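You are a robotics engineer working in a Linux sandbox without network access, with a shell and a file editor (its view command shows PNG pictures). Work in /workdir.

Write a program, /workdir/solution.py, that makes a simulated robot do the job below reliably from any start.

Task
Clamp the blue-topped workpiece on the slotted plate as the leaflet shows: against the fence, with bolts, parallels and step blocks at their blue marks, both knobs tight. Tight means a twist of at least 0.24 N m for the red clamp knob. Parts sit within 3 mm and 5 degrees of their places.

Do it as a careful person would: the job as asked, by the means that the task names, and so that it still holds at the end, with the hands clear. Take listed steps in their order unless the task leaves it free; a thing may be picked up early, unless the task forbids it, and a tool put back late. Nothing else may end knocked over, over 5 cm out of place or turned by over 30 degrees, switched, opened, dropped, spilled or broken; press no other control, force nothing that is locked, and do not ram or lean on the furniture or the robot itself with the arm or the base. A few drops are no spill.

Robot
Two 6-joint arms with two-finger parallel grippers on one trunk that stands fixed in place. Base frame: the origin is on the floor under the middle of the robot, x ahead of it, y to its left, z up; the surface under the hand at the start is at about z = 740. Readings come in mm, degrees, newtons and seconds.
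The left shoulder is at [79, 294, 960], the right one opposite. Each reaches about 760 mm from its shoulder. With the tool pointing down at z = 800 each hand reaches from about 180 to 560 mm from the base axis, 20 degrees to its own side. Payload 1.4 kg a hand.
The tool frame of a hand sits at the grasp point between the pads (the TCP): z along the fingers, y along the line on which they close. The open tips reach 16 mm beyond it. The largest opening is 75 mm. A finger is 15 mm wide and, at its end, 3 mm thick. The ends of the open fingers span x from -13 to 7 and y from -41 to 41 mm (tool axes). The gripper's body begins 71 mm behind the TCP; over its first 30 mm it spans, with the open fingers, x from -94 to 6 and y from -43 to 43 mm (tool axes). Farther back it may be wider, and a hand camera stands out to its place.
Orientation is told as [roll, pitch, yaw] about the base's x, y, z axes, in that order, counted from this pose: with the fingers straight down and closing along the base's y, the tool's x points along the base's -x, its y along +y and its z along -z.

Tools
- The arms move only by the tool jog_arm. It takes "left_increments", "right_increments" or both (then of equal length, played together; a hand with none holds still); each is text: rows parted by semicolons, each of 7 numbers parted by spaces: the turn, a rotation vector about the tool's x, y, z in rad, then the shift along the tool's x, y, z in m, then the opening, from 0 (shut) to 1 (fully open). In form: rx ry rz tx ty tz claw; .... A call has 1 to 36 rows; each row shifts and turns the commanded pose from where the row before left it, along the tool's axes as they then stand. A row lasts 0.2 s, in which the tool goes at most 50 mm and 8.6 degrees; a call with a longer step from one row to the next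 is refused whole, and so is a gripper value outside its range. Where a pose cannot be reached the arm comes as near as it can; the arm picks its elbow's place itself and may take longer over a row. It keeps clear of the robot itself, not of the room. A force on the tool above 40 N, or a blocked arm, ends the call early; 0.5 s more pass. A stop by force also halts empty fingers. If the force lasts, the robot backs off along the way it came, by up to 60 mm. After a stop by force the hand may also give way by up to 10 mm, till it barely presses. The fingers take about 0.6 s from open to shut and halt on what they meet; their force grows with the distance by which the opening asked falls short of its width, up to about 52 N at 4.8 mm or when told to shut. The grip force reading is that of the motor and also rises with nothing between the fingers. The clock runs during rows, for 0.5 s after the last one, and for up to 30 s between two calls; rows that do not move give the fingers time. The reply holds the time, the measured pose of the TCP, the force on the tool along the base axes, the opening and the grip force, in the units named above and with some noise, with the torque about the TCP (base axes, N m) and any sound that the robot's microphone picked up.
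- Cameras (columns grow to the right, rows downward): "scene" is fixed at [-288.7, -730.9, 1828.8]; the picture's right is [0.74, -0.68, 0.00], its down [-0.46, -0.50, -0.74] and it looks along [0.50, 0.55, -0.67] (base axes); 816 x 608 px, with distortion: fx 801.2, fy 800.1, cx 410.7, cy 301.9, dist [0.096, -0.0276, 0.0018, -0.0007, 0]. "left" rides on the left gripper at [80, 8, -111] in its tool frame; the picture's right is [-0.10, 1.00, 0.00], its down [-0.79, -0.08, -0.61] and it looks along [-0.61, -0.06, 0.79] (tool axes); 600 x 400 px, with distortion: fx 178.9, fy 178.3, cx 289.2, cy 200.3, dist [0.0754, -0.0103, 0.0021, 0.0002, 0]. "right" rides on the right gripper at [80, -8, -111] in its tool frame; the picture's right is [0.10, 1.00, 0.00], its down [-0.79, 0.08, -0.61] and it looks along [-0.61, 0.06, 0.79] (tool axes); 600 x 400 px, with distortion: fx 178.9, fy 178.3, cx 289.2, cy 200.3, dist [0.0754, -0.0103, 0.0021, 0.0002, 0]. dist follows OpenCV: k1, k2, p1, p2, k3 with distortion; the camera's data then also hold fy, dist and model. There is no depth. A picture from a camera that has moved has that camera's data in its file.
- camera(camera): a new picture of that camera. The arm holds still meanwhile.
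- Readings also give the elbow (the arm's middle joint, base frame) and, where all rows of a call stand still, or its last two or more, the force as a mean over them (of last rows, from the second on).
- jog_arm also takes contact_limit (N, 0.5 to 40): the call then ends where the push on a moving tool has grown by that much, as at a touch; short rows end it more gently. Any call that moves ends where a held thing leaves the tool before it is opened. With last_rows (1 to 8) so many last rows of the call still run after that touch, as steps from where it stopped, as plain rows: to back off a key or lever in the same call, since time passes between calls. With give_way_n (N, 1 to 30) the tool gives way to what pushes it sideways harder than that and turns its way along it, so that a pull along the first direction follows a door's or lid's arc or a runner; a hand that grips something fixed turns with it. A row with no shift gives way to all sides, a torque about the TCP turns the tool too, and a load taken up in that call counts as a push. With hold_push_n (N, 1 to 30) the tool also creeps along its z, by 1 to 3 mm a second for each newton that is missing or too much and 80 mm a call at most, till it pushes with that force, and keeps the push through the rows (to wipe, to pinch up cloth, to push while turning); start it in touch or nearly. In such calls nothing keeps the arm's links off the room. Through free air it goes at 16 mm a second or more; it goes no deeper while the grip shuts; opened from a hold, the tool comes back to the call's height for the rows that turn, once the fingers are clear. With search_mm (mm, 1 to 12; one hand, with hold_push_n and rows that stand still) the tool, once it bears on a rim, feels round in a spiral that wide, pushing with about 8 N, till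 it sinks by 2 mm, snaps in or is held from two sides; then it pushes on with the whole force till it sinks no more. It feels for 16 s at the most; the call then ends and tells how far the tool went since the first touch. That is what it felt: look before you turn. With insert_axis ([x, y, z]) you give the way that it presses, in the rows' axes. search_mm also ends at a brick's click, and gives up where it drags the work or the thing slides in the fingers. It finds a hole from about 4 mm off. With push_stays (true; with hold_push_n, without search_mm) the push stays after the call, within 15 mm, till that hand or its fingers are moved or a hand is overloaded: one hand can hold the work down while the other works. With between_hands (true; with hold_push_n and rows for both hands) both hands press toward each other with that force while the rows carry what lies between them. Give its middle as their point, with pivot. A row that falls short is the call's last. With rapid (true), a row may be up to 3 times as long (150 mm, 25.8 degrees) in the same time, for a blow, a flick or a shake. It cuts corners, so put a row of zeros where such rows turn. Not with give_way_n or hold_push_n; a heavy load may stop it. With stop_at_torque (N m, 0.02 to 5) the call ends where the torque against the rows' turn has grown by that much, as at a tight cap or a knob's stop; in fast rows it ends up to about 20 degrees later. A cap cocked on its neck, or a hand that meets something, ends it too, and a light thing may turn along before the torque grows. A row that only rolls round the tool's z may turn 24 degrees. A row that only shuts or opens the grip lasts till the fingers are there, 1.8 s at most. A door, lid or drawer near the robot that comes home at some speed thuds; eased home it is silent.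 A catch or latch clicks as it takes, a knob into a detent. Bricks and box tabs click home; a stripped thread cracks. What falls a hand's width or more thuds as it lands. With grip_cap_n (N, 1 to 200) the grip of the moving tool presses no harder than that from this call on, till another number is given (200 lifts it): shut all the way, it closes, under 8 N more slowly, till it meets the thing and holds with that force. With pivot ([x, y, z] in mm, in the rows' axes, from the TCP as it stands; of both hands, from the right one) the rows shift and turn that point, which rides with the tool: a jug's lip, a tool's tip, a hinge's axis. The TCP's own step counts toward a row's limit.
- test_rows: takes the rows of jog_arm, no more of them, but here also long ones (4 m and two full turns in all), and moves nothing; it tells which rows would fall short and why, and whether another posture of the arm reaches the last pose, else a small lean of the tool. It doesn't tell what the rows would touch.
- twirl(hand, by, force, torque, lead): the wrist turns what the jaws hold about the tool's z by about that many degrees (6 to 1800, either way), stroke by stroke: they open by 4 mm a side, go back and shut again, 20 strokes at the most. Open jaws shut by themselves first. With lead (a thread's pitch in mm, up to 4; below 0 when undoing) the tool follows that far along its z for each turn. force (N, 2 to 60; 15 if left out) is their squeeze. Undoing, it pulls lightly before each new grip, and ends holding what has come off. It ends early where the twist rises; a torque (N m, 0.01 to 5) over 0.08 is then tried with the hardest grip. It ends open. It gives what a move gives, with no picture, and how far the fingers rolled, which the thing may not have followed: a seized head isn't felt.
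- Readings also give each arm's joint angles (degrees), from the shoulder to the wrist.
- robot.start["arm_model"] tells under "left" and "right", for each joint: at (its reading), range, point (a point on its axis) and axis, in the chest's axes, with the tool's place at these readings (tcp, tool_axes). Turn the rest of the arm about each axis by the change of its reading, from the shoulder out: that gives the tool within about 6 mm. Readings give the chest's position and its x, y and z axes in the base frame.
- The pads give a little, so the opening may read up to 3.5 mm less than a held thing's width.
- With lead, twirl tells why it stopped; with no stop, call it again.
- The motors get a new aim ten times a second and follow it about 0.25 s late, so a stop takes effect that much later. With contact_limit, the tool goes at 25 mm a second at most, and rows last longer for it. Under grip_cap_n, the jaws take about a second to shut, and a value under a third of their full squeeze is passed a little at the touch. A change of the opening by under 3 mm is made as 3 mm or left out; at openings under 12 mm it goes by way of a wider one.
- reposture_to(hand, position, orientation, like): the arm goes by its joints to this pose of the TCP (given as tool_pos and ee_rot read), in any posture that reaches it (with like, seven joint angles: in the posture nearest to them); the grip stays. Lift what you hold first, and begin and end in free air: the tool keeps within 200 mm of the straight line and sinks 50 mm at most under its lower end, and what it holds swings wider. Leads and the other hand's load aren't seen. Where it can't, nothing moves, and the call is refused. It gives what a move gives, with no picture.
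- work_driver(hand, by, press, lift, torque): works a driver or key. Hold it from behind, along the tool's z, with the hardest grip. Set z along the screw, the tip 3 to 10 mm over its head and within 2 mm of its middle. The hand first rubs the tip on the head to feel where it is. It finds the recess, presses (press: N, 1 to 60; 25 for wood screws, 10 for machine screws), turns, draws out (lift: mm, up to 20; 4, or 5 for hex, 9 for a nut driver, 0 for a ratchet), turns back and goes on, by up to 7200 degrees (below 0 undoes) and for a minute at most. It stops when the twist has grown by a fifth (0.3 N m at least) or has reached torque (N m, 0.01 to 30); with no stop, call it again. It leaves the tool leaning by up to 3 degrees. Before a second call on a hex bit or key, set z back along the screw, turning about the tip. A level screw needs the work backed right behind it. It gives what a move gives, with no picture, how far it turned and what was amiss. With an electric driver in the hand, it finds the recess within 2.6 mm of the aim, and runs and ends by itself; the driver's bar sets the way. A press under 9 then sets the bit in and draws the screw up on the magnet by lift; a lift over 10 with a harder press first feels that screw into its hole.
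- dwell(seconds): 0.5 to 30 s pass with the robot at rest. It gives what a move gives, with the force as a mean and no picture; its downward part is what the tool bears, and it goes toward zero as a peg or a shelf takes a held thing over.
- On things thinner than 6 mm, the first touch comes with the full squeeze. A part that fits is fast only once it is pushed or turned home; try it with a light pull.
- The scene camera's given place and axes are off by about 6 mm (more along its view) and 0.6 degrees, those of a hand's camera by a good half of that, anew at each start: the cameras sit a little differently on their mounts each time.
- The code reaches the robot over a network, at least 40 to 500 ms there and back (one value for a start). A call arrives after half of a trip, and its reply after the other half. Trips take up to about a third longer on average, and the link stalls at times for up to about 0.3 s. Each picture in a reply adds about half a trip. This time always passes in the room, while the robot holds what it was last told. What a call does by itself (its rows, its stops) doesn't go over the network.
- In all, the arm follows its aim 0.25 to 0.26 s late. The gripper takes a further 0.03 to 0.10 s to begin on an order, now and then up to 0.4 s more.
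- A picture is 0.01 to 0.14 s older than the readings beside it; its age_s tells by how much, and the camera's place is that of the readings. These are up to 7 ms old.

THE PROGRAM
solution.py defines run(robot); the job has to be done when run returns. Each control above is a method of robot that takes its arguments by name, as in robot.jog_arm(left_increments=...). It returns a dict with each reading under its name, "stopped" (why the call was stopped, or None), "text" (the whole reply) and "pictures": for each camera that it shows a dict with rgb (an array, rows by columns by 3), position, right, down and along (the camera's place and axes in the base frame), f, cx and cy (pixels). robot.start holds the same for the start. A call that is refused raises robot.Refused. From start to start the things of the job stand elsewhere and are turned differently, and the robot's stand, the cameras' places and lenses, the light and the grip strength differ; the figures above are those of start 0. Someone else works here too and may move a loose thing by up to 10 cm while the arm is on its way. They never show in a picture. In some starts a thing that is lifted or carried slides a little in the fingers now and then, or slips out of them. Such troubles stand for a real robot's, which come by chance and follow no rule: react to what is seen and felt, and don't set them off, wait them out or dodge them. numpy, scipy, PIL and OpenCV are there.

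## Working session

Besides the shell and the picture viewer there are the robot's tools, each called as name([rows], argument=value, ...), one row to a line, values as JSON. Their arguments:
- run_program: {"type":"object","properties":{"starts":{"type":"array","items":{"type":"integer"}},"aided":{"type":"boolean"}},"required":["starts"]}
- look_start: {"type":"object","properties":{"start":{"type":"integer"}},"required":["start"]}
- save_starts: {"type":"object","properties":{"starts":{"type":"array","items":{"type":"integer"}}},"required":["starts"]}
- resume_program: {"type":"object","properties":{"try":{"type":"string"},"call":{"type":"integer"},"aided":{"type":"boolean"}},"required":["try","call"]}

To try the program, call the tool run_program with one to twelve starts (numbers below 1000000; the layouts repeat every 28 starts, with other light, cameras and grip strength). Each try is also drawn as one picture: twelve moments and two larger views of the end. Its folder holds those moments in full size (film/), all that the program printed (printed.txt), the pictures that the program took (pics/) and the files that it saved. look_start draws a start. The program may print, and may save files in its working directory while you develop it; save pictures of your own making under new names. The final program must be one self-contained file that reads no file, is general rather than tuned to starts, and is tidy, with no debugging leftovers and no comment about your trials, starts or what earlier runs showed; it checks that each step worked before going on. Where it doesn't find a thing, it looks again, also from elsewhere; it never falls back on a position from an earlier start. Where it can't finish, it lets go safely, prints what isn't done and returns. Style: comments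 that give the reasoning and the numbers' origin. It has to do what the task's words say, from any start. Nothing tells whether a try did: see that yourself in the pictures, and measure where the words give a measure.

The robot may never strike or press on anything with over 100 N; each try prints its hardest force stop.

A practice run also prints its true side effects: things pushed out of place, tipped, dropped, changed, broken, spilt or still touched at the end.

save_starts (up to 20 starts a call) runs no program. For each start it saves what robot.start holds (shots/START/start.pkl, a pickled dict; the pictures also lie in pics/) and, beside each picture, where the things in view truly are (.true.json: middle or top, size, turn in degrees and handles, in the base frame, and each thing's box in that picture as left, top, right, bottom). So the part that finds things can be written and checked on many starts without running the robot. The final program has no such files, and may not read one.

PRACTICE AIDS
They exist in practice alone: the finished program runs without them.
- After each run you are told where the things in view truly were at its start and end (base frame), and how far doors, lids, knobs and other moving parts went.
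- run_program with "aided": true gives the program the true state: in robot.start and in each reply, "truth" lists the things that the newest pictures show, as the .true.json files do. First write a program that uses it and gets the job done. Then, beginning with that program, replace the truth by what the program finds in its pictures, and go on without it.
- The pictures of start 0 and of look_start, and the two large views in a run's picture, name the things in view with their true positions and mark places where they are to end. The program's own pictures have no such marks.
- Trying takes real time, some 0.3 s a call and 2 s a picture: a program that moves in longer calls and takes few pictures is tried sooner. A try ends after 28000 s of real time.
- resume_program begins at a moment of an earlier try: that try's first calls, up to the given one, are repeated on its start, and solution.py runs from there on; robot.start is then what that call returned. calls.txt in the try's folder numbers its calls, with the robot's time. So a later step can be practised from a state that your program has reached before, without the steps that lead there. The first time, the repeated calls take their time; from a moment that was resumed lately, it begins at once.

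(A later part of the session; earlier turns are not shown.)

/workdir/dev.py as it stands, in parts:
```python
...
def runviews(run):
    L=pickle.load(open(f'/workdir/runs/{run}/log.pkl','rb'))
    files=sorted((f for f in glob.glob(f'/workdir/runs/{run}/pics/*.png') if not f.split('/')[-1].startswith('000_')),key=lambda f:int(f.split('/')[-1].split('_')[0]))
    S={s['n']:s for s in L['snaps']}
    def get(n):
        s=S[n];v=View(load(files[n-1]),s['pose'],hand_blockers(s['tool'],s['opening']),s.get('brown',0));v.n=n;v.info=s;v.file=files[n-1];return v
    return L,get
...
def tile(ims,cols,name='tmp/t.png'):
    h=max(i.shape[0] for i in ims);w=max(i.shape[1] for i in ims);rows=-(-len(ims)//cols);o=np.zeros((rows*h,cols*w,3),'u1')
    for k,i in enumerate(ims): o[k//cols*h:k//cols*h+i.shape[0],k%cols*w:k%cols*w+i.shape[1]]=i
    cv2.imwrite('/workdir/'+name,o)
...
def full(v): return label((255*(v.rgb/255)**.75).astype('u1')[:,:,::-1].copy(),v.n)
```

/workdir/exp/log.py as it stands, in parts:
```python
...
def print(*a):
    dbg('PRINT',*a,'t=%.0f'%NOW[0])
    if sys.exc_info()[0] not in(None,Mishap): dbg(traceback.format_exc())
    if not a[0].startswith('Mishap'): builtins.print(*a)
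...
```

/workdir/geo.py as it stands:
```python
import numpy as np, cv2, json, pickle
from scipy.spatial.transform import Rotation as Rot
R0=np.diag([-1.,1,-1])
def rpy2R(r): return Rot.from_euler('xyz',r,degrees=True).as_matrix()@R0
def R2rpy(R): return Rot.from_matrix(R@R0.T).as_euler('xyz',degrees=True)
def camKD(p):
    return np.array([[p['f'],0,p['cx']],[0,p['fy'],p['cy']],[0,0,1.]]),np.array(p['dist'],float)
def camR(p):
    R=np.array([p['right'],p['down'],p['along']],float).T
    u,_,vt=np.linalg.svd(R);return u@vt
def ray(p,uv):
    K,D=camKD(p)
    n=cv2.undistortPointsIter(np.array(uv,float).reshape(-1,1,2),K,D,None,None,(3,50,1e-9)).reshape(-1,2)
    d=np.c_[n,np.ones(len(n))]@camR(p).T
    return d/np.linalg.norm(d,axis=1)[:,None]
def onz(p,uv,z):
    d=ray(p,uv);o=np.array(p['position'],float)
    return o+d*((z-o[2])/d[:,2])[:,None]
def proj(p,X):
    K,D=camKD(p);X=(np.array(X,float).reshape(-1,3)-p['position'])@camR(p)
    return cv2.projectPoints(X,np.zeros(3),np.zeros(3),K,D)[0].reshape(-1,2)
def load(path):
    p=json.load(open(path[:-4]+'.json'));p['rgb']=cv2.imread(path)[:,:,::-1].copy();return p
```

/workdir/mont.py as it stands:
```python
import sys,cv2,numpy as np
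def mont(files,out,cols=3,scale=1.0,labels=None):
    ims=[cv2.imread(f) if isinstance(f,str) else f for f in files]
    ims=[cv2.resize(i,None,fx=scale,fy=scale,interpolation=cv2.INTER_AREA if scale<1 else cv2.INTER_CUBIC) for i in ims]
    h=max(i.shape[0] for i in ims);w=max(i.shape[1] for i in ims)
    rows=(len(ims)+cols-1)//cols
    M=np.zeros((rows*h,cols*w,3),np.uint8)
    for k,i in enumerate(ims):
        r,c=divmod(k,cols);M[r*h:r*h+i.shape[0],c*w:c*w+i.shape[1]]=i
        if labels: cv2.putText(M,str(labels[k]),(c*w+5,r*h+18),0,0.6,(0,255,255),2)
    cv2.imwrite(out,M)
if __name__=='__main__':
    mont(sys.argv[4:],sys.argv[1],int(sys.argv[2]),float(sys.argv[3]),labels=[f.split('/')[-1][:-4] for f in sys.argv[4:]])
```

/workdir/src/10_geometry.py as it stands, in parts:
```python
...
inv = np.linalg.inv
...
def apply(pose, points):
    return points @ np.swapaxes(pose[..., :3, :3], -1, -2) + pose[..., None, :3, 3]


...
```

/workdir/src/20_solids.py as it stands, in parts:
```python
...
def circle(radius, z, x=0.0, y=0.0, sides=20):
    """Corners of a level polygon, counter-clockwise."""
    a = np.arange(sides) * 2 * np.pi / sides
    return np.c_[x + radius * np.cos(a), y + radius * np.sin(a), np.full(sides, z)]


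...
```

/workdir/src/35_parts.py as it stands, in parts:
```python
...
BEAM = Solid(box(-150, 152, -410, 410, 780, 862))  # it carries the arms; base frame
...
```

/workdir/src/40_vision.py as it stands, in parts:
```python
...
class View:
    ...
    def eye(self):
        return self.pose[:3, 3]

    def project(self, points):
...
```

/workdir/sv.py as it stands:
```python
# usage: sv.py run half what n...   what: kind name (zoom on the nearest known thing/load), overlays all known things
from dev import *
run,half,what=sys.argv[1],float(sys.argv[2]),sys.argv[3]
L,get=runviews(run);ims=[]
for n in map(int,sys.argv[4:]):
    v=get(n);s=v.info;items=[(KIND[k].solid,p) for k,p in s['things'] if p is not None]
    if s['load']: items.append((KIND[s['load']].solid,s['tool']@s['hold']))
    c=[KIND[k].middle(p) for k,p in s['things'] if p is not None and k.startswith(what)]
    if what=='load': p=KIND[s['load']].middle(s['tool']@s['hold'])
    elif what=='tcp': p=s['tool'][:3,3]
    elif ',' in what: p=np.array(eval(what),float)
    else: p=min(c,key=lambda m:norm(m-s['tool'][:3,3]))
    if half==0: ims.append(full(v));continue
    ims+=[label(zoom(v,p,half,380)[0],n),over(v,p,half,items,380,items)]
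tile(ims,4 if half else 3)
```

```bash
cd /workdir && export OMP_NUM_THREADS=1; for s in 90 103 107; do echo "== $s"; grep -vE "^     (load|grip|settle)|^    snap|   wind|!! send" runs/041_start$s/dbg.txt | grep -B5 -A7 "not where it was" | cut -c1-180; done; grep -E "snap 1(0[4-9]|1[0-2]) " runs/041_start96/dbg.txt | cut -c1-60; python sv.py 041_start96 70 " -20,-5,8" 106 107 108 109 110 111
```

```text
== 90
  inspect parallel (-49.2 209.5 -30.0 yaw 42.8 tilt 0.1) err [ 0.8 -0.5 -0. ] yaw -0 cpu 54
 pick parallel left cost 3.8 w 10 tilt 30 q [ 16.  30. 124.  -4.  73. -29.] hold [ -10.   -0.   29.  110. -110.  -30.] to (-12.2 -20.0 0.0 yaw -90.0 tilt 0.0)
     sight c=0.90 s=0.85 n=96
   track parallel (-49.0 209.8 -30.0 yaw 42.9 tilt 0.1) moved [ 0.4  0.1  0.1 -0.  -0.   0. ] err [ 1.  -0.2  0. ] yaw -0
     sight c=-0.03 s=0.04 n=96
PRINT Mishap: a parallel is not where it was expected. t=401
   sightings parallel [74, 75] 0.00+0.01 [-48. 208. -20.]
  inspect parallel None  cpu 55
   sightings parallel [76, 77] 0.80+0.67 [  7. 224. -22.] | 0.08+0.14 [ -8. 210.  -7.] | 0.05+0.08 [-10. 213. -23.] | -0.04+0.08 [-50. 209.  -9.]
  inspect parallel (7.0 223.6 -30.0 yaw 28.3 tilt 0.1) err [ 0.  -0.4  0. ] yaw 0 cpu 56
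 pick parallel left cost 3.7 w 10 tilt 30 q [ 10.  41. 103.  13.  65. -49.] hold [ -10.   -0.   29.  110. -110.  -30.] to (-12.2 -20.0 0.0 yaw -90.0 tilt 0.0)
     sight c=0.83 s=0.92 n=96
   track parallel (6.9 223.6 -30.0 yaw 28.3 tilt 0.1) moved [-0.2 -0.   0.  -0.  -0.  -0. ] err [-0.1 -0.4  0. ] yaw 0
== 103
   track parallel (-125.2 79.7 -30.0 yaw 150.0 tilt 0.0) moved [-0.7  0.5  0.   0.  -0.  -0. ] err [-0.2 -0.3  0. ] yaw -0
   sightings parallel [120, 121] 0.82+0.50 [-125.   80.  -22.]
  inspect parallel (-125.2 79.5 -30.0 yaw 150.5 tilt 0.0) err [-0.2 -0.5  0. ] yaw 1 cpu 80
 pick parallel right cost 3.3 w 10 tilt 22 q [ 55.  39. 104.  14.  90.  -8.] hold [ -18.   -0.   31. -115. -115.   23.] to (-12.2 20.0 0.0 yaw 90.0 tilt 0.0)
     sight c=0.12 s=0.17 n=96
PRINT Mishap: a parallel is not where it was expected. t=706
   sightings parallel [123, 124] 0.54+0.50 [-159.   32.  -22.] | 0.13+0.17 [-91.  30. -23.] | 0.03+0.08 [-128.   83.  -23.]
  inspect parallel None  cpu 82
   sightings parallel [125, 126] 0.51+0.29 [-147.   53.  -22.] | 0.55+0.09 [-157.   30.  -19.] | 0.01+0.13 [-125.   81.  -25.]
  inspect parallel None  cpu 83
   sightings parallel [127, 128, 129] 0.73+0.41 [-160.   31.  -22.] | 0.79+0.38 [-73. -51.   7.] | 0.67+0.35 [ 43. -64.   5.] | 0.28+0.40 [-39.  55.  13.]
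   sightings parallel [130, 131] 0.74+0.45 [-160.   31.  -22.] | 0.41+0.10 [-176.   15.  -25.] | 0.08+0.11 [-191.   35.  -26.] | 0.31+0.24 [-222.  -45.  -23.]
  inspect parallel (-159.9 31.2 -29.9 yaw 150.4 tilt 0.1) err [0.1 0.2 0.1] yaw 0 cpu 87
== 107
   sightings step block [124, 125] 0.83+0.73 [-125.  111.   -7.] | 0.48+0.28 [-133.  128.  -19.]
   sightings strap [124, 125] 0.42+0.30 [-141.  120.    6.] | 0.27+0.24 [-136.  109.  -17.] | 0.41+0.11 [-125.  123.  -16.]
  inspect step block (-125.0 111.4 -29.9 yaw 150.1 tilt 0.2) err [-0.   0.3  0.6] yaw 0 cpu 70
 pick step block right cost 1.6 w 25 tilt 0 q [ 54.  43.  99.  40.  91. -95.] hold [   0.    0.   17.   -0. -180.   -0.] to (0.0 -78.2 0.0 yaw -90.0 tilt 0.0)
     sight c=0.00 s=0.00 n=106
PRINT Mishap: a step block is not where it was expected. t=674
   sightings step block [127, 128] 0.00+0.00 [-125.  111.   -8.]
  inspect step block None  cpu 71
   sightings step block [129, 130] 0.03+0.04 [-123.  112.   -3.]
  inspect step block None  cpu 72
   sightings step block [131, 132, 133] 0.82+0.81 [-139.   38.   -7.] | 0.61+0.35 [-147.   42.  -22.] | 0.50+0.17 [ 42. 222.  -8.] | 0.45+0.21 [-155.   48.   -7.]
   sightings step block [134, 135] 0.78+0.84 [-139.   38.   -7.] | 0.69+0.27 [-147.   44.  -29.] | 0.55+0.22 [-136.   53.  -16.]
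   sightings strap [134, 135] 0.47+0.33 [-150.   44.  -24.] | 0.47+0.12 [-139.   57.  -26.]
    snap 104 l t=621 plate n=871 s=0.79 [ 0.   0.2 -0.3  0. 
    snap 105 l t=626 plate n=909 s=0.89 [ 0.1  0.  -0.  -0. 
    snap 106 r t=640 plate n=566 s=0.85 [-0.2  0.6 -0.2  0.1
    snap 107 r t=648 plate n=674 s=0.82 [ 1.1 -2.   0.1 -0.1
    snap 108 r t=653 plate n=650 s=0.83 [ 0.2  0.1  0.  -0. 
    snap 109 r t=659 plate n=612 s=0.81 [-0.2  0.2 -0.2  0. 
    snap 110 r t=664 plate n=578 s=0.80 [ 0.6  0.4 -0.3  0.1
    snap 111 r t=674 plate n=508 s=0.83 [ 0.5  0.1 -0.  -0. 
    snap 112 r t=679 plate n=808 s=0.89 [-0.3  0.2 -0.2  0. 
```

View /workdir/tmp/t.png

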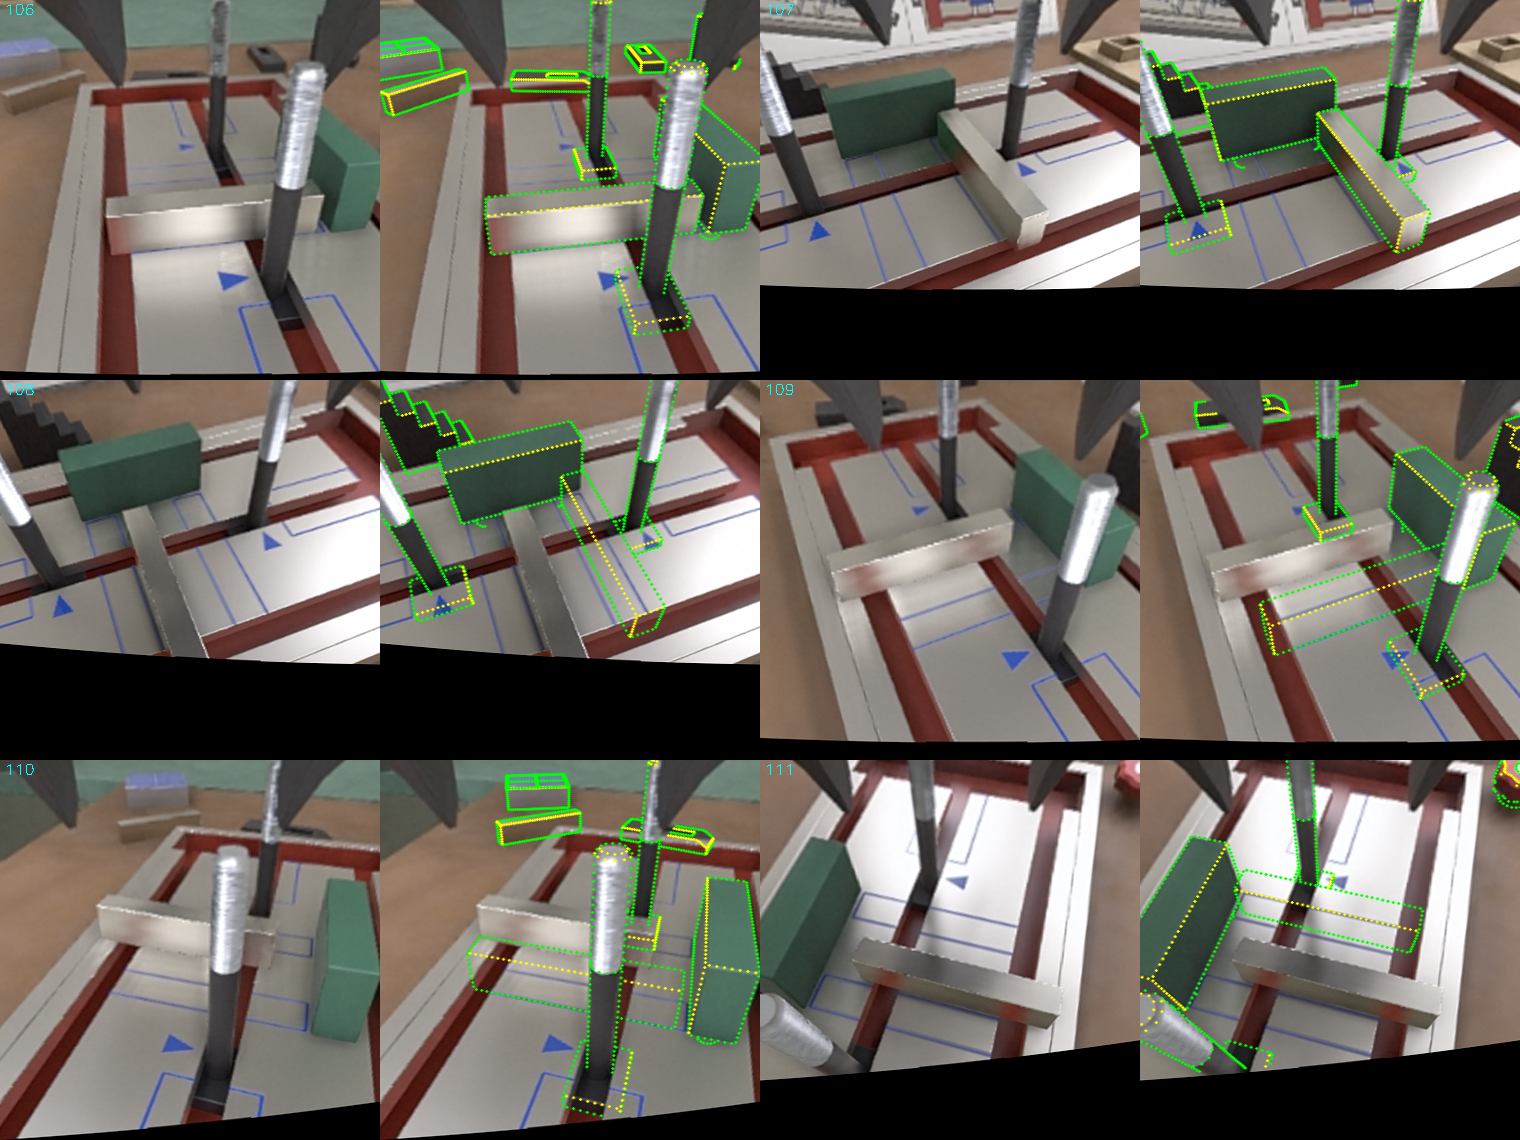

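```bash
cd /workdir && cat src/40_vision.py && sed -n '/the plate/,$p' src/30_models.py && sed -n '/^class Marks/,/^class Solid/p' src/20_solids.py; sed -n '/^class Solid/,$p' src/20_solids.py | grep -E "def |\"\"\""
```

```text
# ---------------------------------------------------------------- pictures and edge fitting

class View:
    """A picture with its camera's pose and the solids (with poses) that may block its sight."""

    def __init__(self, picture, pose, blockers=(), brown=0):
        self.rgb = picture["rgb"].astype(np.float32)
        self.brown = brown  # the table's log_colour for this camera
        self.focal = np.array([picture["f"], picture["fy"]])
        self.centre = np.array([picture["cx"], picture["cy"]])
        self.distortion = np.array(picture["dist"], float)
        self.pose = pose
        self.blockers = list(blockers)

    @property
    def eye(self):
        return self.pose[:3, 3]

    def project(self, points):
        local = (points - self.eye) @ self.pose[:3, :3]
        x, y = np.moveaxis(local[..., :2] / np.maximum(local[..., 2:], 1e-3), -1, 0)
        k1, k2, p1, p2, _ = self.distortion
        # The lens polynomial folds back far outside the picture, so it is cut off there.
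        r2 = np.minimum(x * x + y * y, 5)
        gain = 1 + k1 * r2 + k2 * r2 * r2
        bent = [x * gain + 2 * p1 * x * y + p2 * (r2 + 2 * x * x),
                y * gain + 2 * p2 * x * y + p1 * (r2 + 2 * y * y)]
        pixels = np.stack(bent, -1) * self.focal + self.centre
        return np.where((r2 < 5)[..., None], pixels, -999.0)

    def colours(self, pixels):
        """Colours at a two-dimensional array of pixel positions."""
        return cv2.remap(self.rgb, pixels.astype(np.float32), None, cv2.INTER_LINEAR,
                         borderMode=cv2.BORDER_REPLICATE)

    def painted(self, points, paint):
        colour = log_colour(self.colours(self.project(points))) - self.brown
        return paint(*np.moveaxis(colour, -1, 0)).astype(np.float32)

    def frames(self, pixels):
        return ((pixels > 4) & (pixels < np.array(self.rgb.shape[1::-1]) - 5)).all(-1)

    def sees(self, points, others=()):
        """Which points lie inside the picture with nothing in front of them."""
        seen = self.frames(self.project(points))
        rays = unit(points - self.eye)
        for solid, pose in self.blockers + list(others):
            middle = apply(pose, solid.middle[None])[0] - self.eye
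            close = seen & (middle @ middle - (rays @ middle) ** 2 < solid.radius ** 2)
            if close.any():
                back = inv(pose)
                seen[close] = ~solid.hides(apply(back, points[close]), apply(back, self.eye[None])[0])
        return seen


class Profiles:
    """Edge strength across each visible edge point of a shape, within `reach` pixels."""

    STEP = 0.5

    def __init__(self, views, shape, pose, reach, others):
        self.offsets = np.arange(-reach, reach + 0.01, self.STEP)
        parts = [(np.zeros((0, len(self.offsets))), np.zeros((0, 6)), np.zeros(0, bool))]
        parts += filter(None, (self.sample(view, shape, pose, others) for view in views))
        self.strength, self.slope, self.outline = (np.concatenate(p) for p in zip(*parts))

    def sample(self, view, shape, pose, others):
        rows, outline = shape.edges(apply(inv(pose), view.eye[None])[0])
        points = apply(pose, rows[:, :3])
        seen = view.sees(points, others)
        rows, outline, points = rows[seen], outline[seen], points[seen]
        if not len(rows):
            return None
        pixels = view.project(points)
        tangent = unit(view.project(points + 0.1 * rows[:, 3:6] @ pose[:3, :3].T) - pixels)
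        normal = tangent[:, ::-1] * [-1, 1]
        moved = [view.project(apply(pose @ twist(e), rows[:, :3])) for e in np.eye(6) * 0.01]
        slope = ((np.array(moved) - pixels) * normal).sum(-1).T / 0.01
        wider = np.arange(-4, len(self.offsets) + 4) * self.STEP + self.offsets[0]
        line = pixels[:, None] + normal[:, None] * wider[:, None]
        c = sum(view.colours(line + aside * tangent[:, None]) for aside in (-0.9, 0, 0.9)) / 3
        step = (c[:, 2:-6] + c[:, 3:-5] - c[:, 5:-3] - c[:, 6:-2]) / 2
        ridge = 2 * c[:, 4:-4] - c[:, :-8] - c[:, 8:]
        tint, stroke = rows[:, None, 6:9], rows[:, 9, None, None] > 0
        tinted = (np.where(stroke, ridge, step) * tint).sum(-1)
        strength = np.where(tint.any(-1), tinted, norm(step, axis=-1) / 1.5)
        # Whatever a typical place along the profiles shows is grain, not edge.
        strength = np.maximum(strength - np.percentile(abs(strength), 40), 0)
        return strength, slope, outline

    def best_step(self, basis, mean, rng):
        """The step (in units of `basis`) that lays the most edge points on edges.

        Random trials, drawn ever closer round the best ones, avoid the nearest wrong edge.
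        """
        some = rng.permutation(len(self.slope))[:250]
        score = self.strength[some] / (self.strength[some] + 15)
        slope, spread = self.slope[some] @ basis / self.STEP, np.eye(basis.shape[1])
        centre, count = mean.copy(), len(self.offsets)
        for blur in (3.0, 2.0, 1.2, 0.7):
            soft = cv2.GaussianBlur(score, (0, 1), blur)
            trials = centre + rng.standard_normal((1200, len(mean))) @ spread
            trials[0] = 0
            at = (trials @ slope.T + count / 2).astype(int).clip(0, count - 1)
            value = soft[np.arange(len(some)), at].mean(1) - 0.003 * ((trials - mean) ** 2).sum(1)
            elite = trials[np.argsort(-value)[:25]]
            centre = elite[:8].mean(0)
            spread = np.linalg.cholesky(np.cov(elite.T) + 1e-6 * np.eye(len(mean))).T
        return centre

    def peaks(self):
        """For each point the offset of the best edge near it, and a weight from 0 to 1."""
        s = self.strength
        crest = (s[:, 1:-1] >= s[:, :-2]) & (s[:, 1:-1] > s[:, 2:])
        merit = crest * np.sqrt(s[:, 1:-1]) * np.exp(-0.25 * self.offsets[1:-1] ** 2)
        best, rows = merit.argmax(1) + 1, np.arange(len(s))
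        before, top, after = (s[rows, best + k] for k in (-1, 0, 1))
        within = 0.5 * (before - after) / np.minimum(before - 2 * top + after, -1e-3)
        weight = crest[rows, best - 1] * ((top - 3) / 15).clip(0, 1)
        return self.offsets[best] + self.STEP * within.clip(-1, 1), weight


class Fit:
    """The pose at which a shape's edges lie on those of the pictures.

    The columns of `basis` are the one-sigma twists by which the guess may be off. `support` is
    the share of the outline that found an edge, `count` the number of outline points in sight,
    `merit` the number of all points that found one and `information` the inverse covariance.
    """

    EDGE_NOISE = 0.8  # px; far above the scatter of a point, as neighbours err together

    def __init__(self, views, shape, guess, basis, others=()):
        self.pose, self.support, self.count, self.merit = guess, 0.0, 0, 0.0
        self.information = np.zeros((6, 6))
        step = np.zeros(basis.shape[1])
        rng = np.random.default_rng(0)
        found = Profiles(views, shape, guess, 2, others)
        if len(found.slope) < 8:
            return
        reach = np.percentile(norm(found.slope @ basis, axis=1), 80)
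        while reach > 1.0:
            found = Profiles(views, shape, self.pose, min(round(2.5 * reach) + 2, 40), others)
            if len(found.slope) < 8:
                return
            share = reach / np.percentile(norm(found.slope @ basis, axis=1), 80)
            step += share * found.best_step(basis * share, np.zeros(len(step)), rng)
            self.pose, reach = guess @ twist(basis @ step), reach / 3
        for _ in range(3):
            found = Profiles(views, shape, self.pose, 3, others)
            if len(found.slope) < 8:
                return
            offset, weight = found.peaks()
            slope, change = found.slope @ basis, np.zeros(len(step))
            for scale in (1.5, 1.0, 0.6, 0.5):
                trust = weight / (1 + ((offset - slope @ change) / scale) ** 2) ** 2
                weighted = slope.T * trust / self.EDGE_NOISE ** 2
                change = np.linalg.solve(weighted @ slope + np.eye(len(step)),
                                         weighted @ offset - step)
            step += change
            self.pose = guess @ twist(basis @ step)
        hit = np.sqrt(weight) * np.exp(-((offset - slope @ change) / 0.8) ** 2)
        self.count, self.merit = int(found.outline.sum()), hit.sum()
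        self.support = hit[found.outline].sum() / max(self.count, 8)
        self.information = (found.slope.T * trust) @ found.slope / self.EDGE_NOISE ** 2
# ---------------------------------------------------------------- the plate
# The plate's frame is the world frame: origin in the middle of its top, x away from the robot,
# y to the left along the slots. All sizes were measured in close pictures.

TABLE, TABLE_FRONT, TABLE_LEFT, TABLE_RIGHT = -30.0, -195.0, 335.0, -480.0
SLOT_HALF, SLOT_PITCH, LAND_END = 4.8, 48.0, 102.0
RIM_X, RIM_Y, RIM_WIDTH = 62.0, 134.0, 8.0
BOLT_Y, FENCE_X, PIN_Y, PARALLEL_Y = 43.0, 32.0, 18.0, 20.0
SLOT_FLOOR = -13.5


def plate_marks():
    metal, rim, blue_line, blue_fill = (0, 1, 0), (0, 0, 1), (-0.5, -0.5, 1), (-0.5, -0.5, 1)
    s, p, e, x, y, w = SLOT_HALF, SLOT_PITCH, LAND_END, RIM_X, RIM_Y, RIM_WIDTH
    marks = Marks()
    for near, far in ((s, p - s), (s - p, -s)):
        marks.add([(near, -e), (far, -e), (far, e), (near, e)], metal, closed=True)
    half = [(p + s, e), (p + s, -e), (x, -e), (x, -y), (-x, -y), (-x, -e)]
    marks.add(half + [(-a, -b) for a, b in half], metal, closed=True)
    marks.add(np.array([(-1, -1), (1, -1), (1, 1), (-1, 1)]) * (x + w, y + w), rim, closed=True)
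    for end in (1, -1):
        marks.add(circle(4.1, 0, FENCE_X, end * PIN_Y, 12)[::-1], metal, closed=True)
        marks.add([(-7.5, end * BOLT_Y), (-17, end * BOLT_Y + 4), (-17, end * BOLT_Y - 4)],
                  blue_fill, closed=True)
        a, b = end * (PARALLEL_Y - 6.5), end * (PARALLEL_Y + 6.5)
        strokes = [[(s + 1, a), (24, a), (24, b), (s + 1, b)]]
        strokes += [[(-s - 1, k), (s + 1 - p, k)] for k in (a, b)]
        strokes += [np.array([(s + 1, 53.6), (14, 53.6), (14, e - 2)]) * (k, end) for k in (1, -1)]
        for stroke in strokes:
            marks.add(stroke, blue_line, stroke=True)
    return marks


PLATE_MARKS = plate_marks()
class Marks:
    """Points along lines that show in a picture, with each line's direction.

    `tint` is the colour by which the left side of a line outshines its right side (zero: any
    difference will do); where `stroke` is set, it is that of a drawn line over its ground.
    """

    def __init__(self, spacing=3.0):
        self.spacing = spacing
        self.rows = np.zeros((0, 10))

    def add(self, corners, tint=(0, 0, 0), stroke=False, closed=False):
        corners = np.array(corners, float)
        corners = np.pad(corners, ((0, 0), (0, 3 - corners.shape[1])))
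        ends = np.roll(corners, -1, 0) if closed else corners[1:]
        for a, b in zip(corners, ends):
            rows = [[*point, *unit(b - a), *tint, stroke] for point in along(a, b, self.spacing)]
            self.rows = np.vstack([self.rows, rows])
        return self

    def edges(self, eye):
        return self.rows, np.ones(len(self.rows), bool)


class Solid:
    """A union of convex pieces, each given by its corners."""
    def __init__(self, *pieces, marks=None):
    def exposed_creases(self, hulls):
        """Rows of point, direction and both face normals, for creases on the union's outside."""
    def lowest(self, pose):
    def plane_distances(self, points):
        """Indexed by piece, plane and point."""
    def distance(self, points):
        """Roughly how far points lie outside (negative: inside)."""
    def hides(self, points, eye):
        """Which points have this solid between themselves and the eye."""
    def edges(self, eye):
        """The edge points that face the eye (rows as in Marks), and which of them are sure to
        show: the outline and the marks."""
    def skin(self, spacing):
        """Points on all faces, about `spacing` apart."""
```

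```bash
cd /workdir && grep -E "sightings knob" runs/041_start110/dbg.txt | head -3 | cut -c1-200; awk '/STEP knob 1/{f=1} f' runs/041_start110/dbg.txt | grep -vE "^     (load|grip|settle)|^    snap|   wind|!! send" | cut -c1-200 | head -60
```

```text
   sightings knob [24, 25, 26] 0.52+0.58 [-131. -144.  -19.] | 0.64+0.62 [-152. -371.  -19.] | 0.35+0.23 [ 131. -479.  -18.]
   sightings knob [24, 25, 26] 0.52+0.58 [-131. -144.  -19.] | 0.64+0.62 [-152. -371.  -19.] | 0.35+0.23 [ 131. -479.  -18.]
   sightings knob [203, 204] 0.61+0.53 [-131. -144.  -20.] | 0.36+0.07 [-118. -159.  -17.]
STEP knob 1
  review bolt (-0.6 43.0 -13.8 yaw -90.2 tilt 0.0) err [0.4 0.  0.2] yaw -0
   sightings knob [275, 276] 0.38+0.29 [-152. -371.  -19.]
  inspect knob None  cpu 121
   sightings knob [277, 278, 279] 0.60+0.53 [-153. -371.  -20.]
   sightings knob [280, 281] 0.73+0.59 [-153. -370.  -19.]
  inspect knob (-153.0 -370.3 -29.9 yaw 9.1 tilt 0.0) err [-0.   0.7  0.1] yaw 0 cpu 124
 pick knob right cost 1.7 w 30 tilt 7 q [-27.  20. 142.  26.  90. -11.] hold [ -0.   0.  20. -34. 169.  -2.] to (-0.6 43.1 64.2 yaw 135.0 tilt 0.0)
     sight c=0.22 s=0.26 n=109
PRINT Mishap: a knob is not where it was expected. t=2162
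  review bolt (-0.5 43.1 -13.8 yaw -90.3 tilt 0.0) err [0.6 0.1 0.2] yaw -0
   sightings knob [285, 286] 0.39+0.29 [-153. -371.  -20.]
  inspect knob None  cpu 127
   sightings knob [287, 288] 0.74+0.41 [-153. -371.  -20.]
  inspect knob (-152.8 -371.0 -29.9 yaw 10.2 tilt 0.1) err [0.2 0.  0.1] yaw 0 cpu 129
 pick knob right cost 1.7 w 30 tilt 8 q [-26.  20. 142.  26.  90. -12.] hold [ -0.   0.  20. -34. 169.  -2.] to (-0.4 43.1 64.2 yaw 135.0 tilt 0.0)
     sight c=0.25 s=0.35 n=109
   track knob (-152.8 -370.6 -29.9 yaw 9.9 tilt 0.1) moved [ 0.2  0.4  0.  -0.  -0.  -0. ] err [0.3 0.4 0.1] yaw 0
     sight c=0.00 s=0.00 n=109
PRINT Mishap: a knob is not where it was expected. t=2221
  review bolt (-0.5 43.1 -13.9 yaw -90.3 tilt 0.0) err [0.5 0.1 0.1] yaw -0
   sightings knob [293, 294] 0.39+0.29 [-152. -371.  -20.]
  inspect knob None  cpu 131
   sightings knob [295, 296] 0.73+0.51 [-153. -371.  -20.]
  inspect knob (-152.8 -371.3 -30.1 yaw 11.8 tilt 0.0) err [ 0.2 -0.3 -0.1] yaw 0 cpu 133
 pick knob right cost 1.7 w 30 tilt 7 q [-26.  20. 143.  26.  91. -13.] hold [ -0.   0.  20. -34. 169.  -2.] to (-0.5 43.1 64.1 yaw 135.0 tilt 0.0)
     sight c=0.26 s=0.37 n=109
   track knob (-152.5 -370.6 -30.0 yaw 11.2 tilt 0.0) moved [ 0.4  0.6  0.  -0.  -0.  -0. ] err [ 0.5  0.4 -0. ] yaw 0
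     sight c=0.00 s=0.00 n=109
PRINT Mishap: a knob is not where it was expected. t=2281
  review bolt (-0.6 43.2 -13.9 yaw -90.3 tilt 0.1) err [0.5 0.2 0.1] yaw -0
   sightings knob [301, 302] 0.38+0.28 [-153. -372.  -20.]
  inspect knob None  cpu 136
   sightings knob [303, 304] 0.74+0.49 [-153. -371.  -20.]
  inspect knob (-152.8 -371.2 -30.0 yaw 11.5 tilt 0.1) err [ 0.2 -0.2 -0. ] yaw 0 cpu 138
 pick knob right cost 1.7 w 30 tilt 8 q [-26.  20. 143.  26.  91. -13.] hold [ -0.   0.  20. -34. 169.  -2.] to (-0.5 43.1 64.1 yaw 135.0 tilt 0.0)
     sight c=0.24 s=0.33 n=109
   track knob (-152.4 -370.7 -30.0 yaw 10.9 tilt 0.1) moved [ 0.5  0.4  0.   0.  -0.  -0. ] err [0.6 0.3 0. ] yaw 0
     sight c=0.00 s=0.00 n=109
PRINT Mishap: a knob is not where it was expected. t=2340
  review bolt (-0.5 43.2 -13.9 yaw -90.4 tilt 0.1) err [0.6 0.2 0.1] yaw -0
   sightings knob [309, 310] 0.38+0.29 [-153. -372.  -20.]
  inspect knob None  cpu 140
   sightings knob [311, 312] 0.73+0.50 [-152. -371.  -20.]
  inspect knob None  cpu 142
   sightings knob [313, 314, 315] 0.65+0.60 [-153. -371.  -20.]
   sightings knob [316, 317, 318] 0.60+0.61 [-153. -371.  -20.]
   sightings knob [326, 327, 328] 0.58+0.30 [  53. -121.   15.] | 0.40+0.20 [ 15. 115.  13.] | 0.56+0.55 [-153. -371.  -20.] | 0.44+0.13 [-50. 117.   6.]
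   sightings knob [329, 330] 0.36+0.14 [  42. -116.    8.]
  inspect knob None  cpu 151
   sightings knob [341, 342, 343] 0.63+0.47 [-153. -371.  -20.] | 0.34+0.13 [ -50. -122.    5.] | 0.34+0.16 [-51. 119.   7.] | 0.30+0.18 [ 21. 118.  12.]
PRINT Mishap: a knob was not found. t=2556
  review bolt (-0.5 43.2 -14.0 yaw -90.3 tilt 0.1) err [0.6 0.2 0. ] yaw -0
   sightings knob [346, 347] 0.39+0.29 [-152. -371.  -20.]
  inspect knob None  cpu 160
   sightings knob [348, 349, 350] 0.61+0.54 [-153. -371.  -20.]
   sightings knob [351, 352, 353] 0.61+0.57 [-153. -371.  -20.]
   sightings knob [361, 362, 363] 0.61+0.45 [  57. -121.   11.] | 0.56+0.57 [-153. -371.  -20.] | 0.45+0.15 [-48. 121.  10.] | 0.41+0.16 [ 12. 111.  14.]
   sightings knob [364, 365] 0.40+0.15 [  46. -119.    3.] | 0.17+0.07 [  35. -111.   14.]
  inspect knob None  cpu 170
```

```bash
cd /workdir && export OMP_NUM_THREADS=1; python sv.py 041_start110 0 x 275 276 281 282 289 290; grep -E "snap (275|276|281|282|289|290) " runs/041_start110/dbg.txt
```

```text
    snap 275 r t=2117 plate n=420 s=0.79 [-0.  -0.7 -1.2 -0.2 -0.   0. ]
    snap 276 r t=2126 plate n=0 s=0.00 UNLOCKED
    snap 281 r t=2153 plate n=155 s=0.74 [ 1.2 -1.  -0.8 -0.1 -0.1 -0.1]
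    snap 282 r t=2162 plate n=263 s=0.86 [-1.4  0.7 -0.1  0.   0.1  0.1]
    snap 289 r t=2219 plate n=288 s=0.83 [-1.7  0.5 -0.8 -0.   0.1  0.2]
    snap 290 r t=2221 plate n=235 s=0.85 [ 0.1 -0.  -0.2 -0.  -0.   0. ]Traceback (most recent call last):
  File "/workdir/sv.py", line 12, in <module>
    else: p=min(c,key=lambda m:norm(m-s['tool'][:3,3]))
            ~~~^^^^^^^^^^^^^^^^^^^^^^^^^^^^^^^^^^^^^^^^
ValueError: min() iterable argument is empty
```

View /workdir/tmp/t.png

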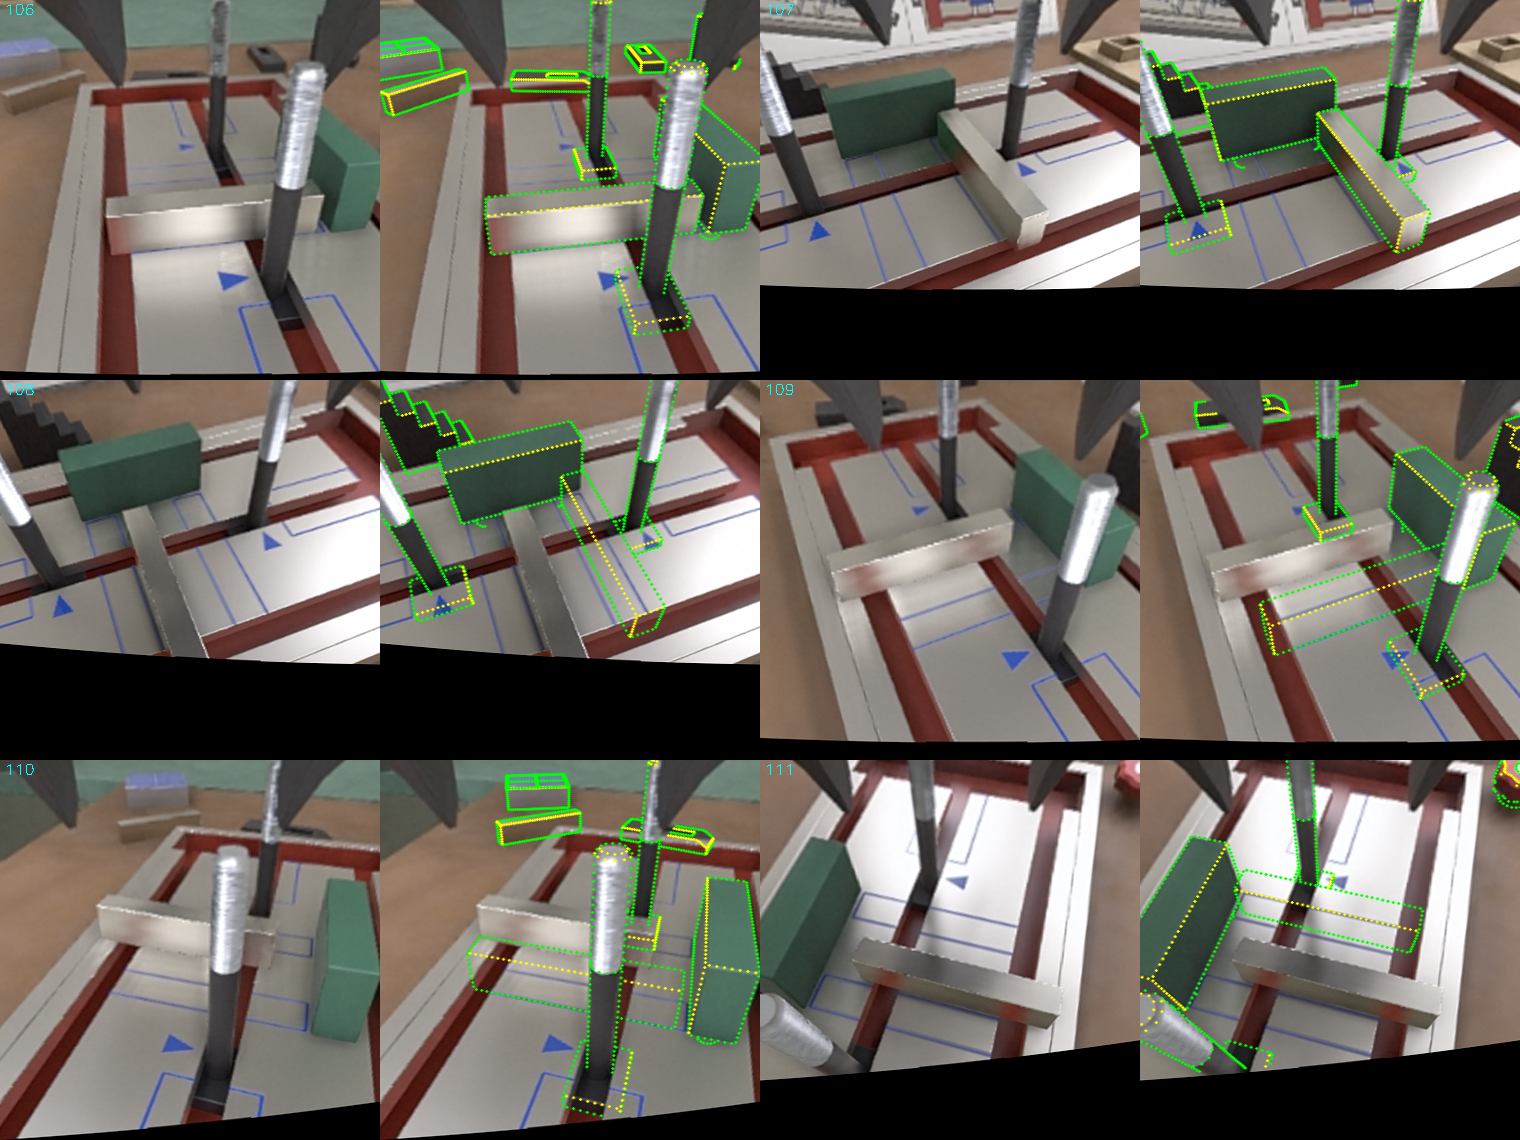

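```bash
cd /workdir && export OMP_NUM_THREADS=1; python sv.py 041_start110 0 tcp 275 276 281 282 289 290
```

```text
(no output)
```

View /workdir/tmp/t.png

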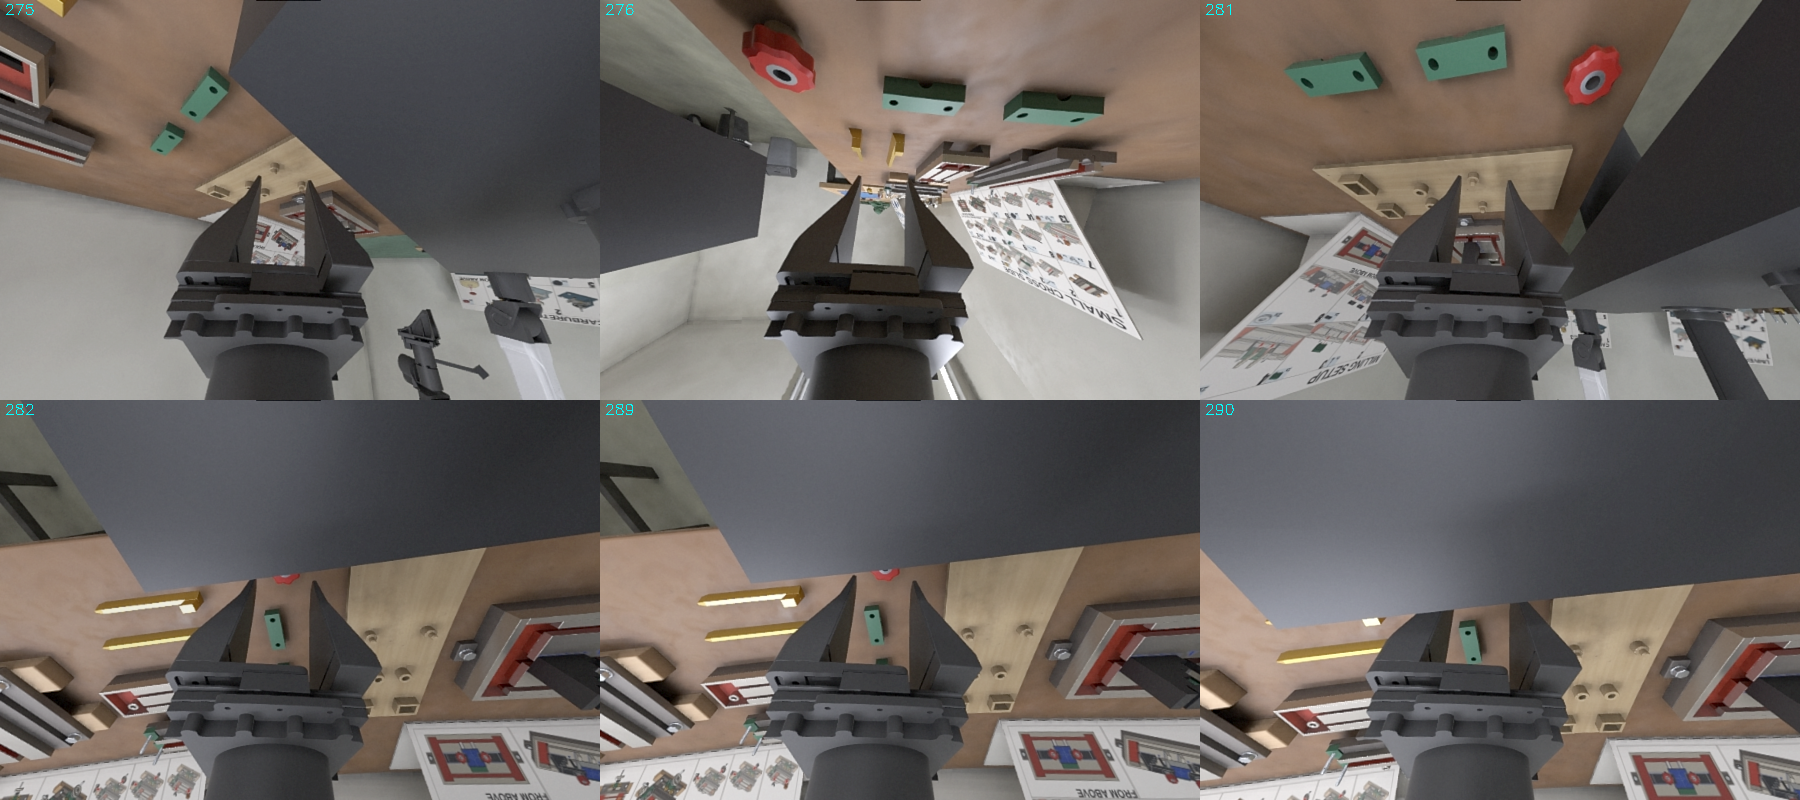

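```bash
cd /workdir && export OMP_NUM_THREADS=1; cat > t_beam.py <<'E'
from dev import *
run=sys.argv[1];L,get=runviews(run);ims=[]
for n in map(int,sys.argv[2:]):
    v=get(n);base=v.info['base'];im=full(v)
    print(n,'eye',apply(inv(base),v.eye[None])[0].round(),'tcp',(inv(base)@v.info['tool'])[:3,3].round())
    c=BEAM.corners
    for i in range(8):
        for j in range(i):
            if (abs(c[i]-c[j])>1).sum()==1:
                for u in v.project(apply(base,np.linspace(c[i],c[j],400))):
                    if abs(u).max()<900: cv2.circle(im,tuple(int(a) for a in u),1,(0,255,0) if c[i][2]>800 and c[j][2]>800 else (0,255,255),-1)
    ims.append(im)
tile(ims,3)
E
python t_beam.py 041_start110 275 276 281 282 289 290; grep -n "GUARD_BALLS" -A4 src/30_models.py | head -20
```

```text
275 eye [ 135. -446.  896.] tcp [ 221. -355.  838.]
276 eye [ 255. -283.  826.] tcp [ 258. -421.  815.]
281 eye [ 249. -457.  891.] tcp [ 275. -346.  813.]
282 eye [ 137. -375.  925.] tcp [ 199. -386.  802.]
289 eye [ 137. -374.  929.] tcp [ 200. -386.  807.]
290 eye [ 136. -373.  901.] tcp [ 199. -383.  779.]
51:GUARD_BALLS = np.array([(x, side * y, z, radius) for side in (1, -1) for x, y, z, radius in (
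52-    (0, 40, 10, 27), (-10, 40, -10, 46), (-20, 40, -50, 64), (-90, 40, -80, 46), (85, 0, -130, 42))])
53-
54-
55-def hand_blockers(tool, opening):
```

View /workdir/tmp/t.png

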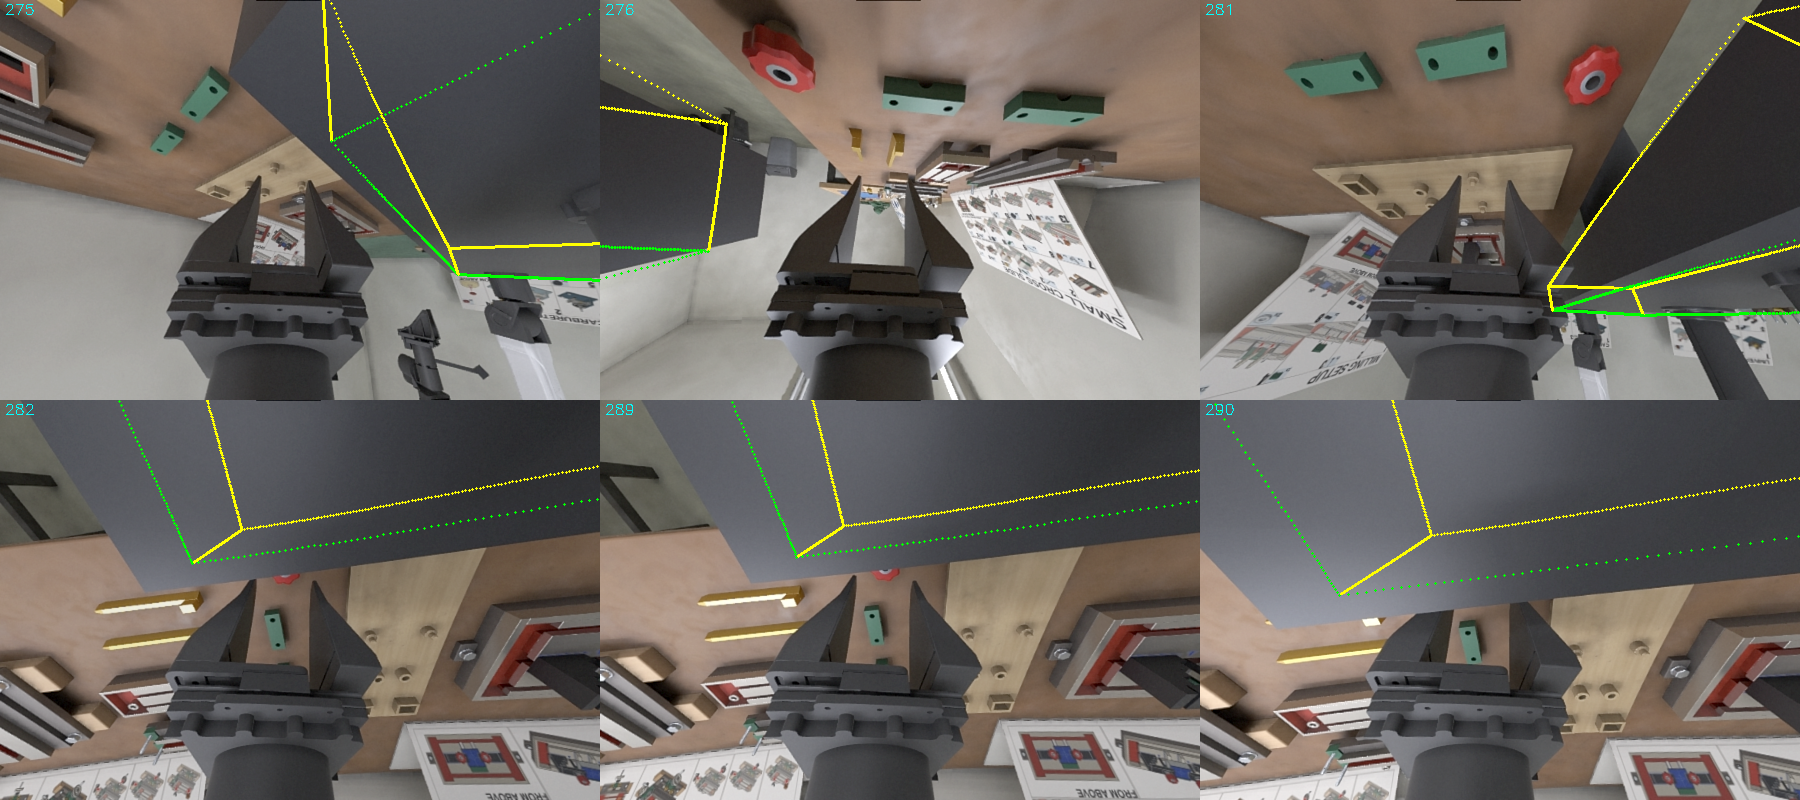

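```bash
cd /workdir && export OMP_NUM_THREADS=1; python - <<'E'
from dev import *
from scipy.optimize import least_squares
L,get=runviews('041_start110')
obs={275:(230,72),276:(157,237),282:(143,190),289:(150,182),290:(68,227)}
V={n:get(n) for n in obs}
f=lambda p:np.concatenate([V[n].project(apply(V[n].info['base'],p[None]))[0]-u for n,u in obs.items()])
r=least_squares(f,[155,-420,862]);print(r.x,r.fun)
v=V[276]
r2=least_squares(lambda z:v.project(apply(v.info['base'],np.array([[r.x[0],r.x[1],z[0]]])))[0]-(167,145),[780]);print(r2.x,r2.fun)
E
grep -n "BEAM" src/*.py | cut -c1-170
```

```text
[ 160.75 -435.97  857.64] [-0.67  0.47 -2.43  0.59 -1.93 -0.18 -3.21 -0.39  2.98  0.06]
[783.37] [-0.65 -0.07]
src/35_parts.py:271:BEAM = Solid(box(-150, 152, -410, 410, 780, 862))  # it carries the arms; base frame
src/70_rig.py:112:        self.bench.fixtures[BEAM] = arm.model.base()
src/70_rig.py:187:            cost[solid.hides(eyes, middle)] += np.inf if solid is BEAM else 2
src/70_rig.py:188:            cost[solid.hides(eyes, front)] += 4 if solid is BEAM else 2
```

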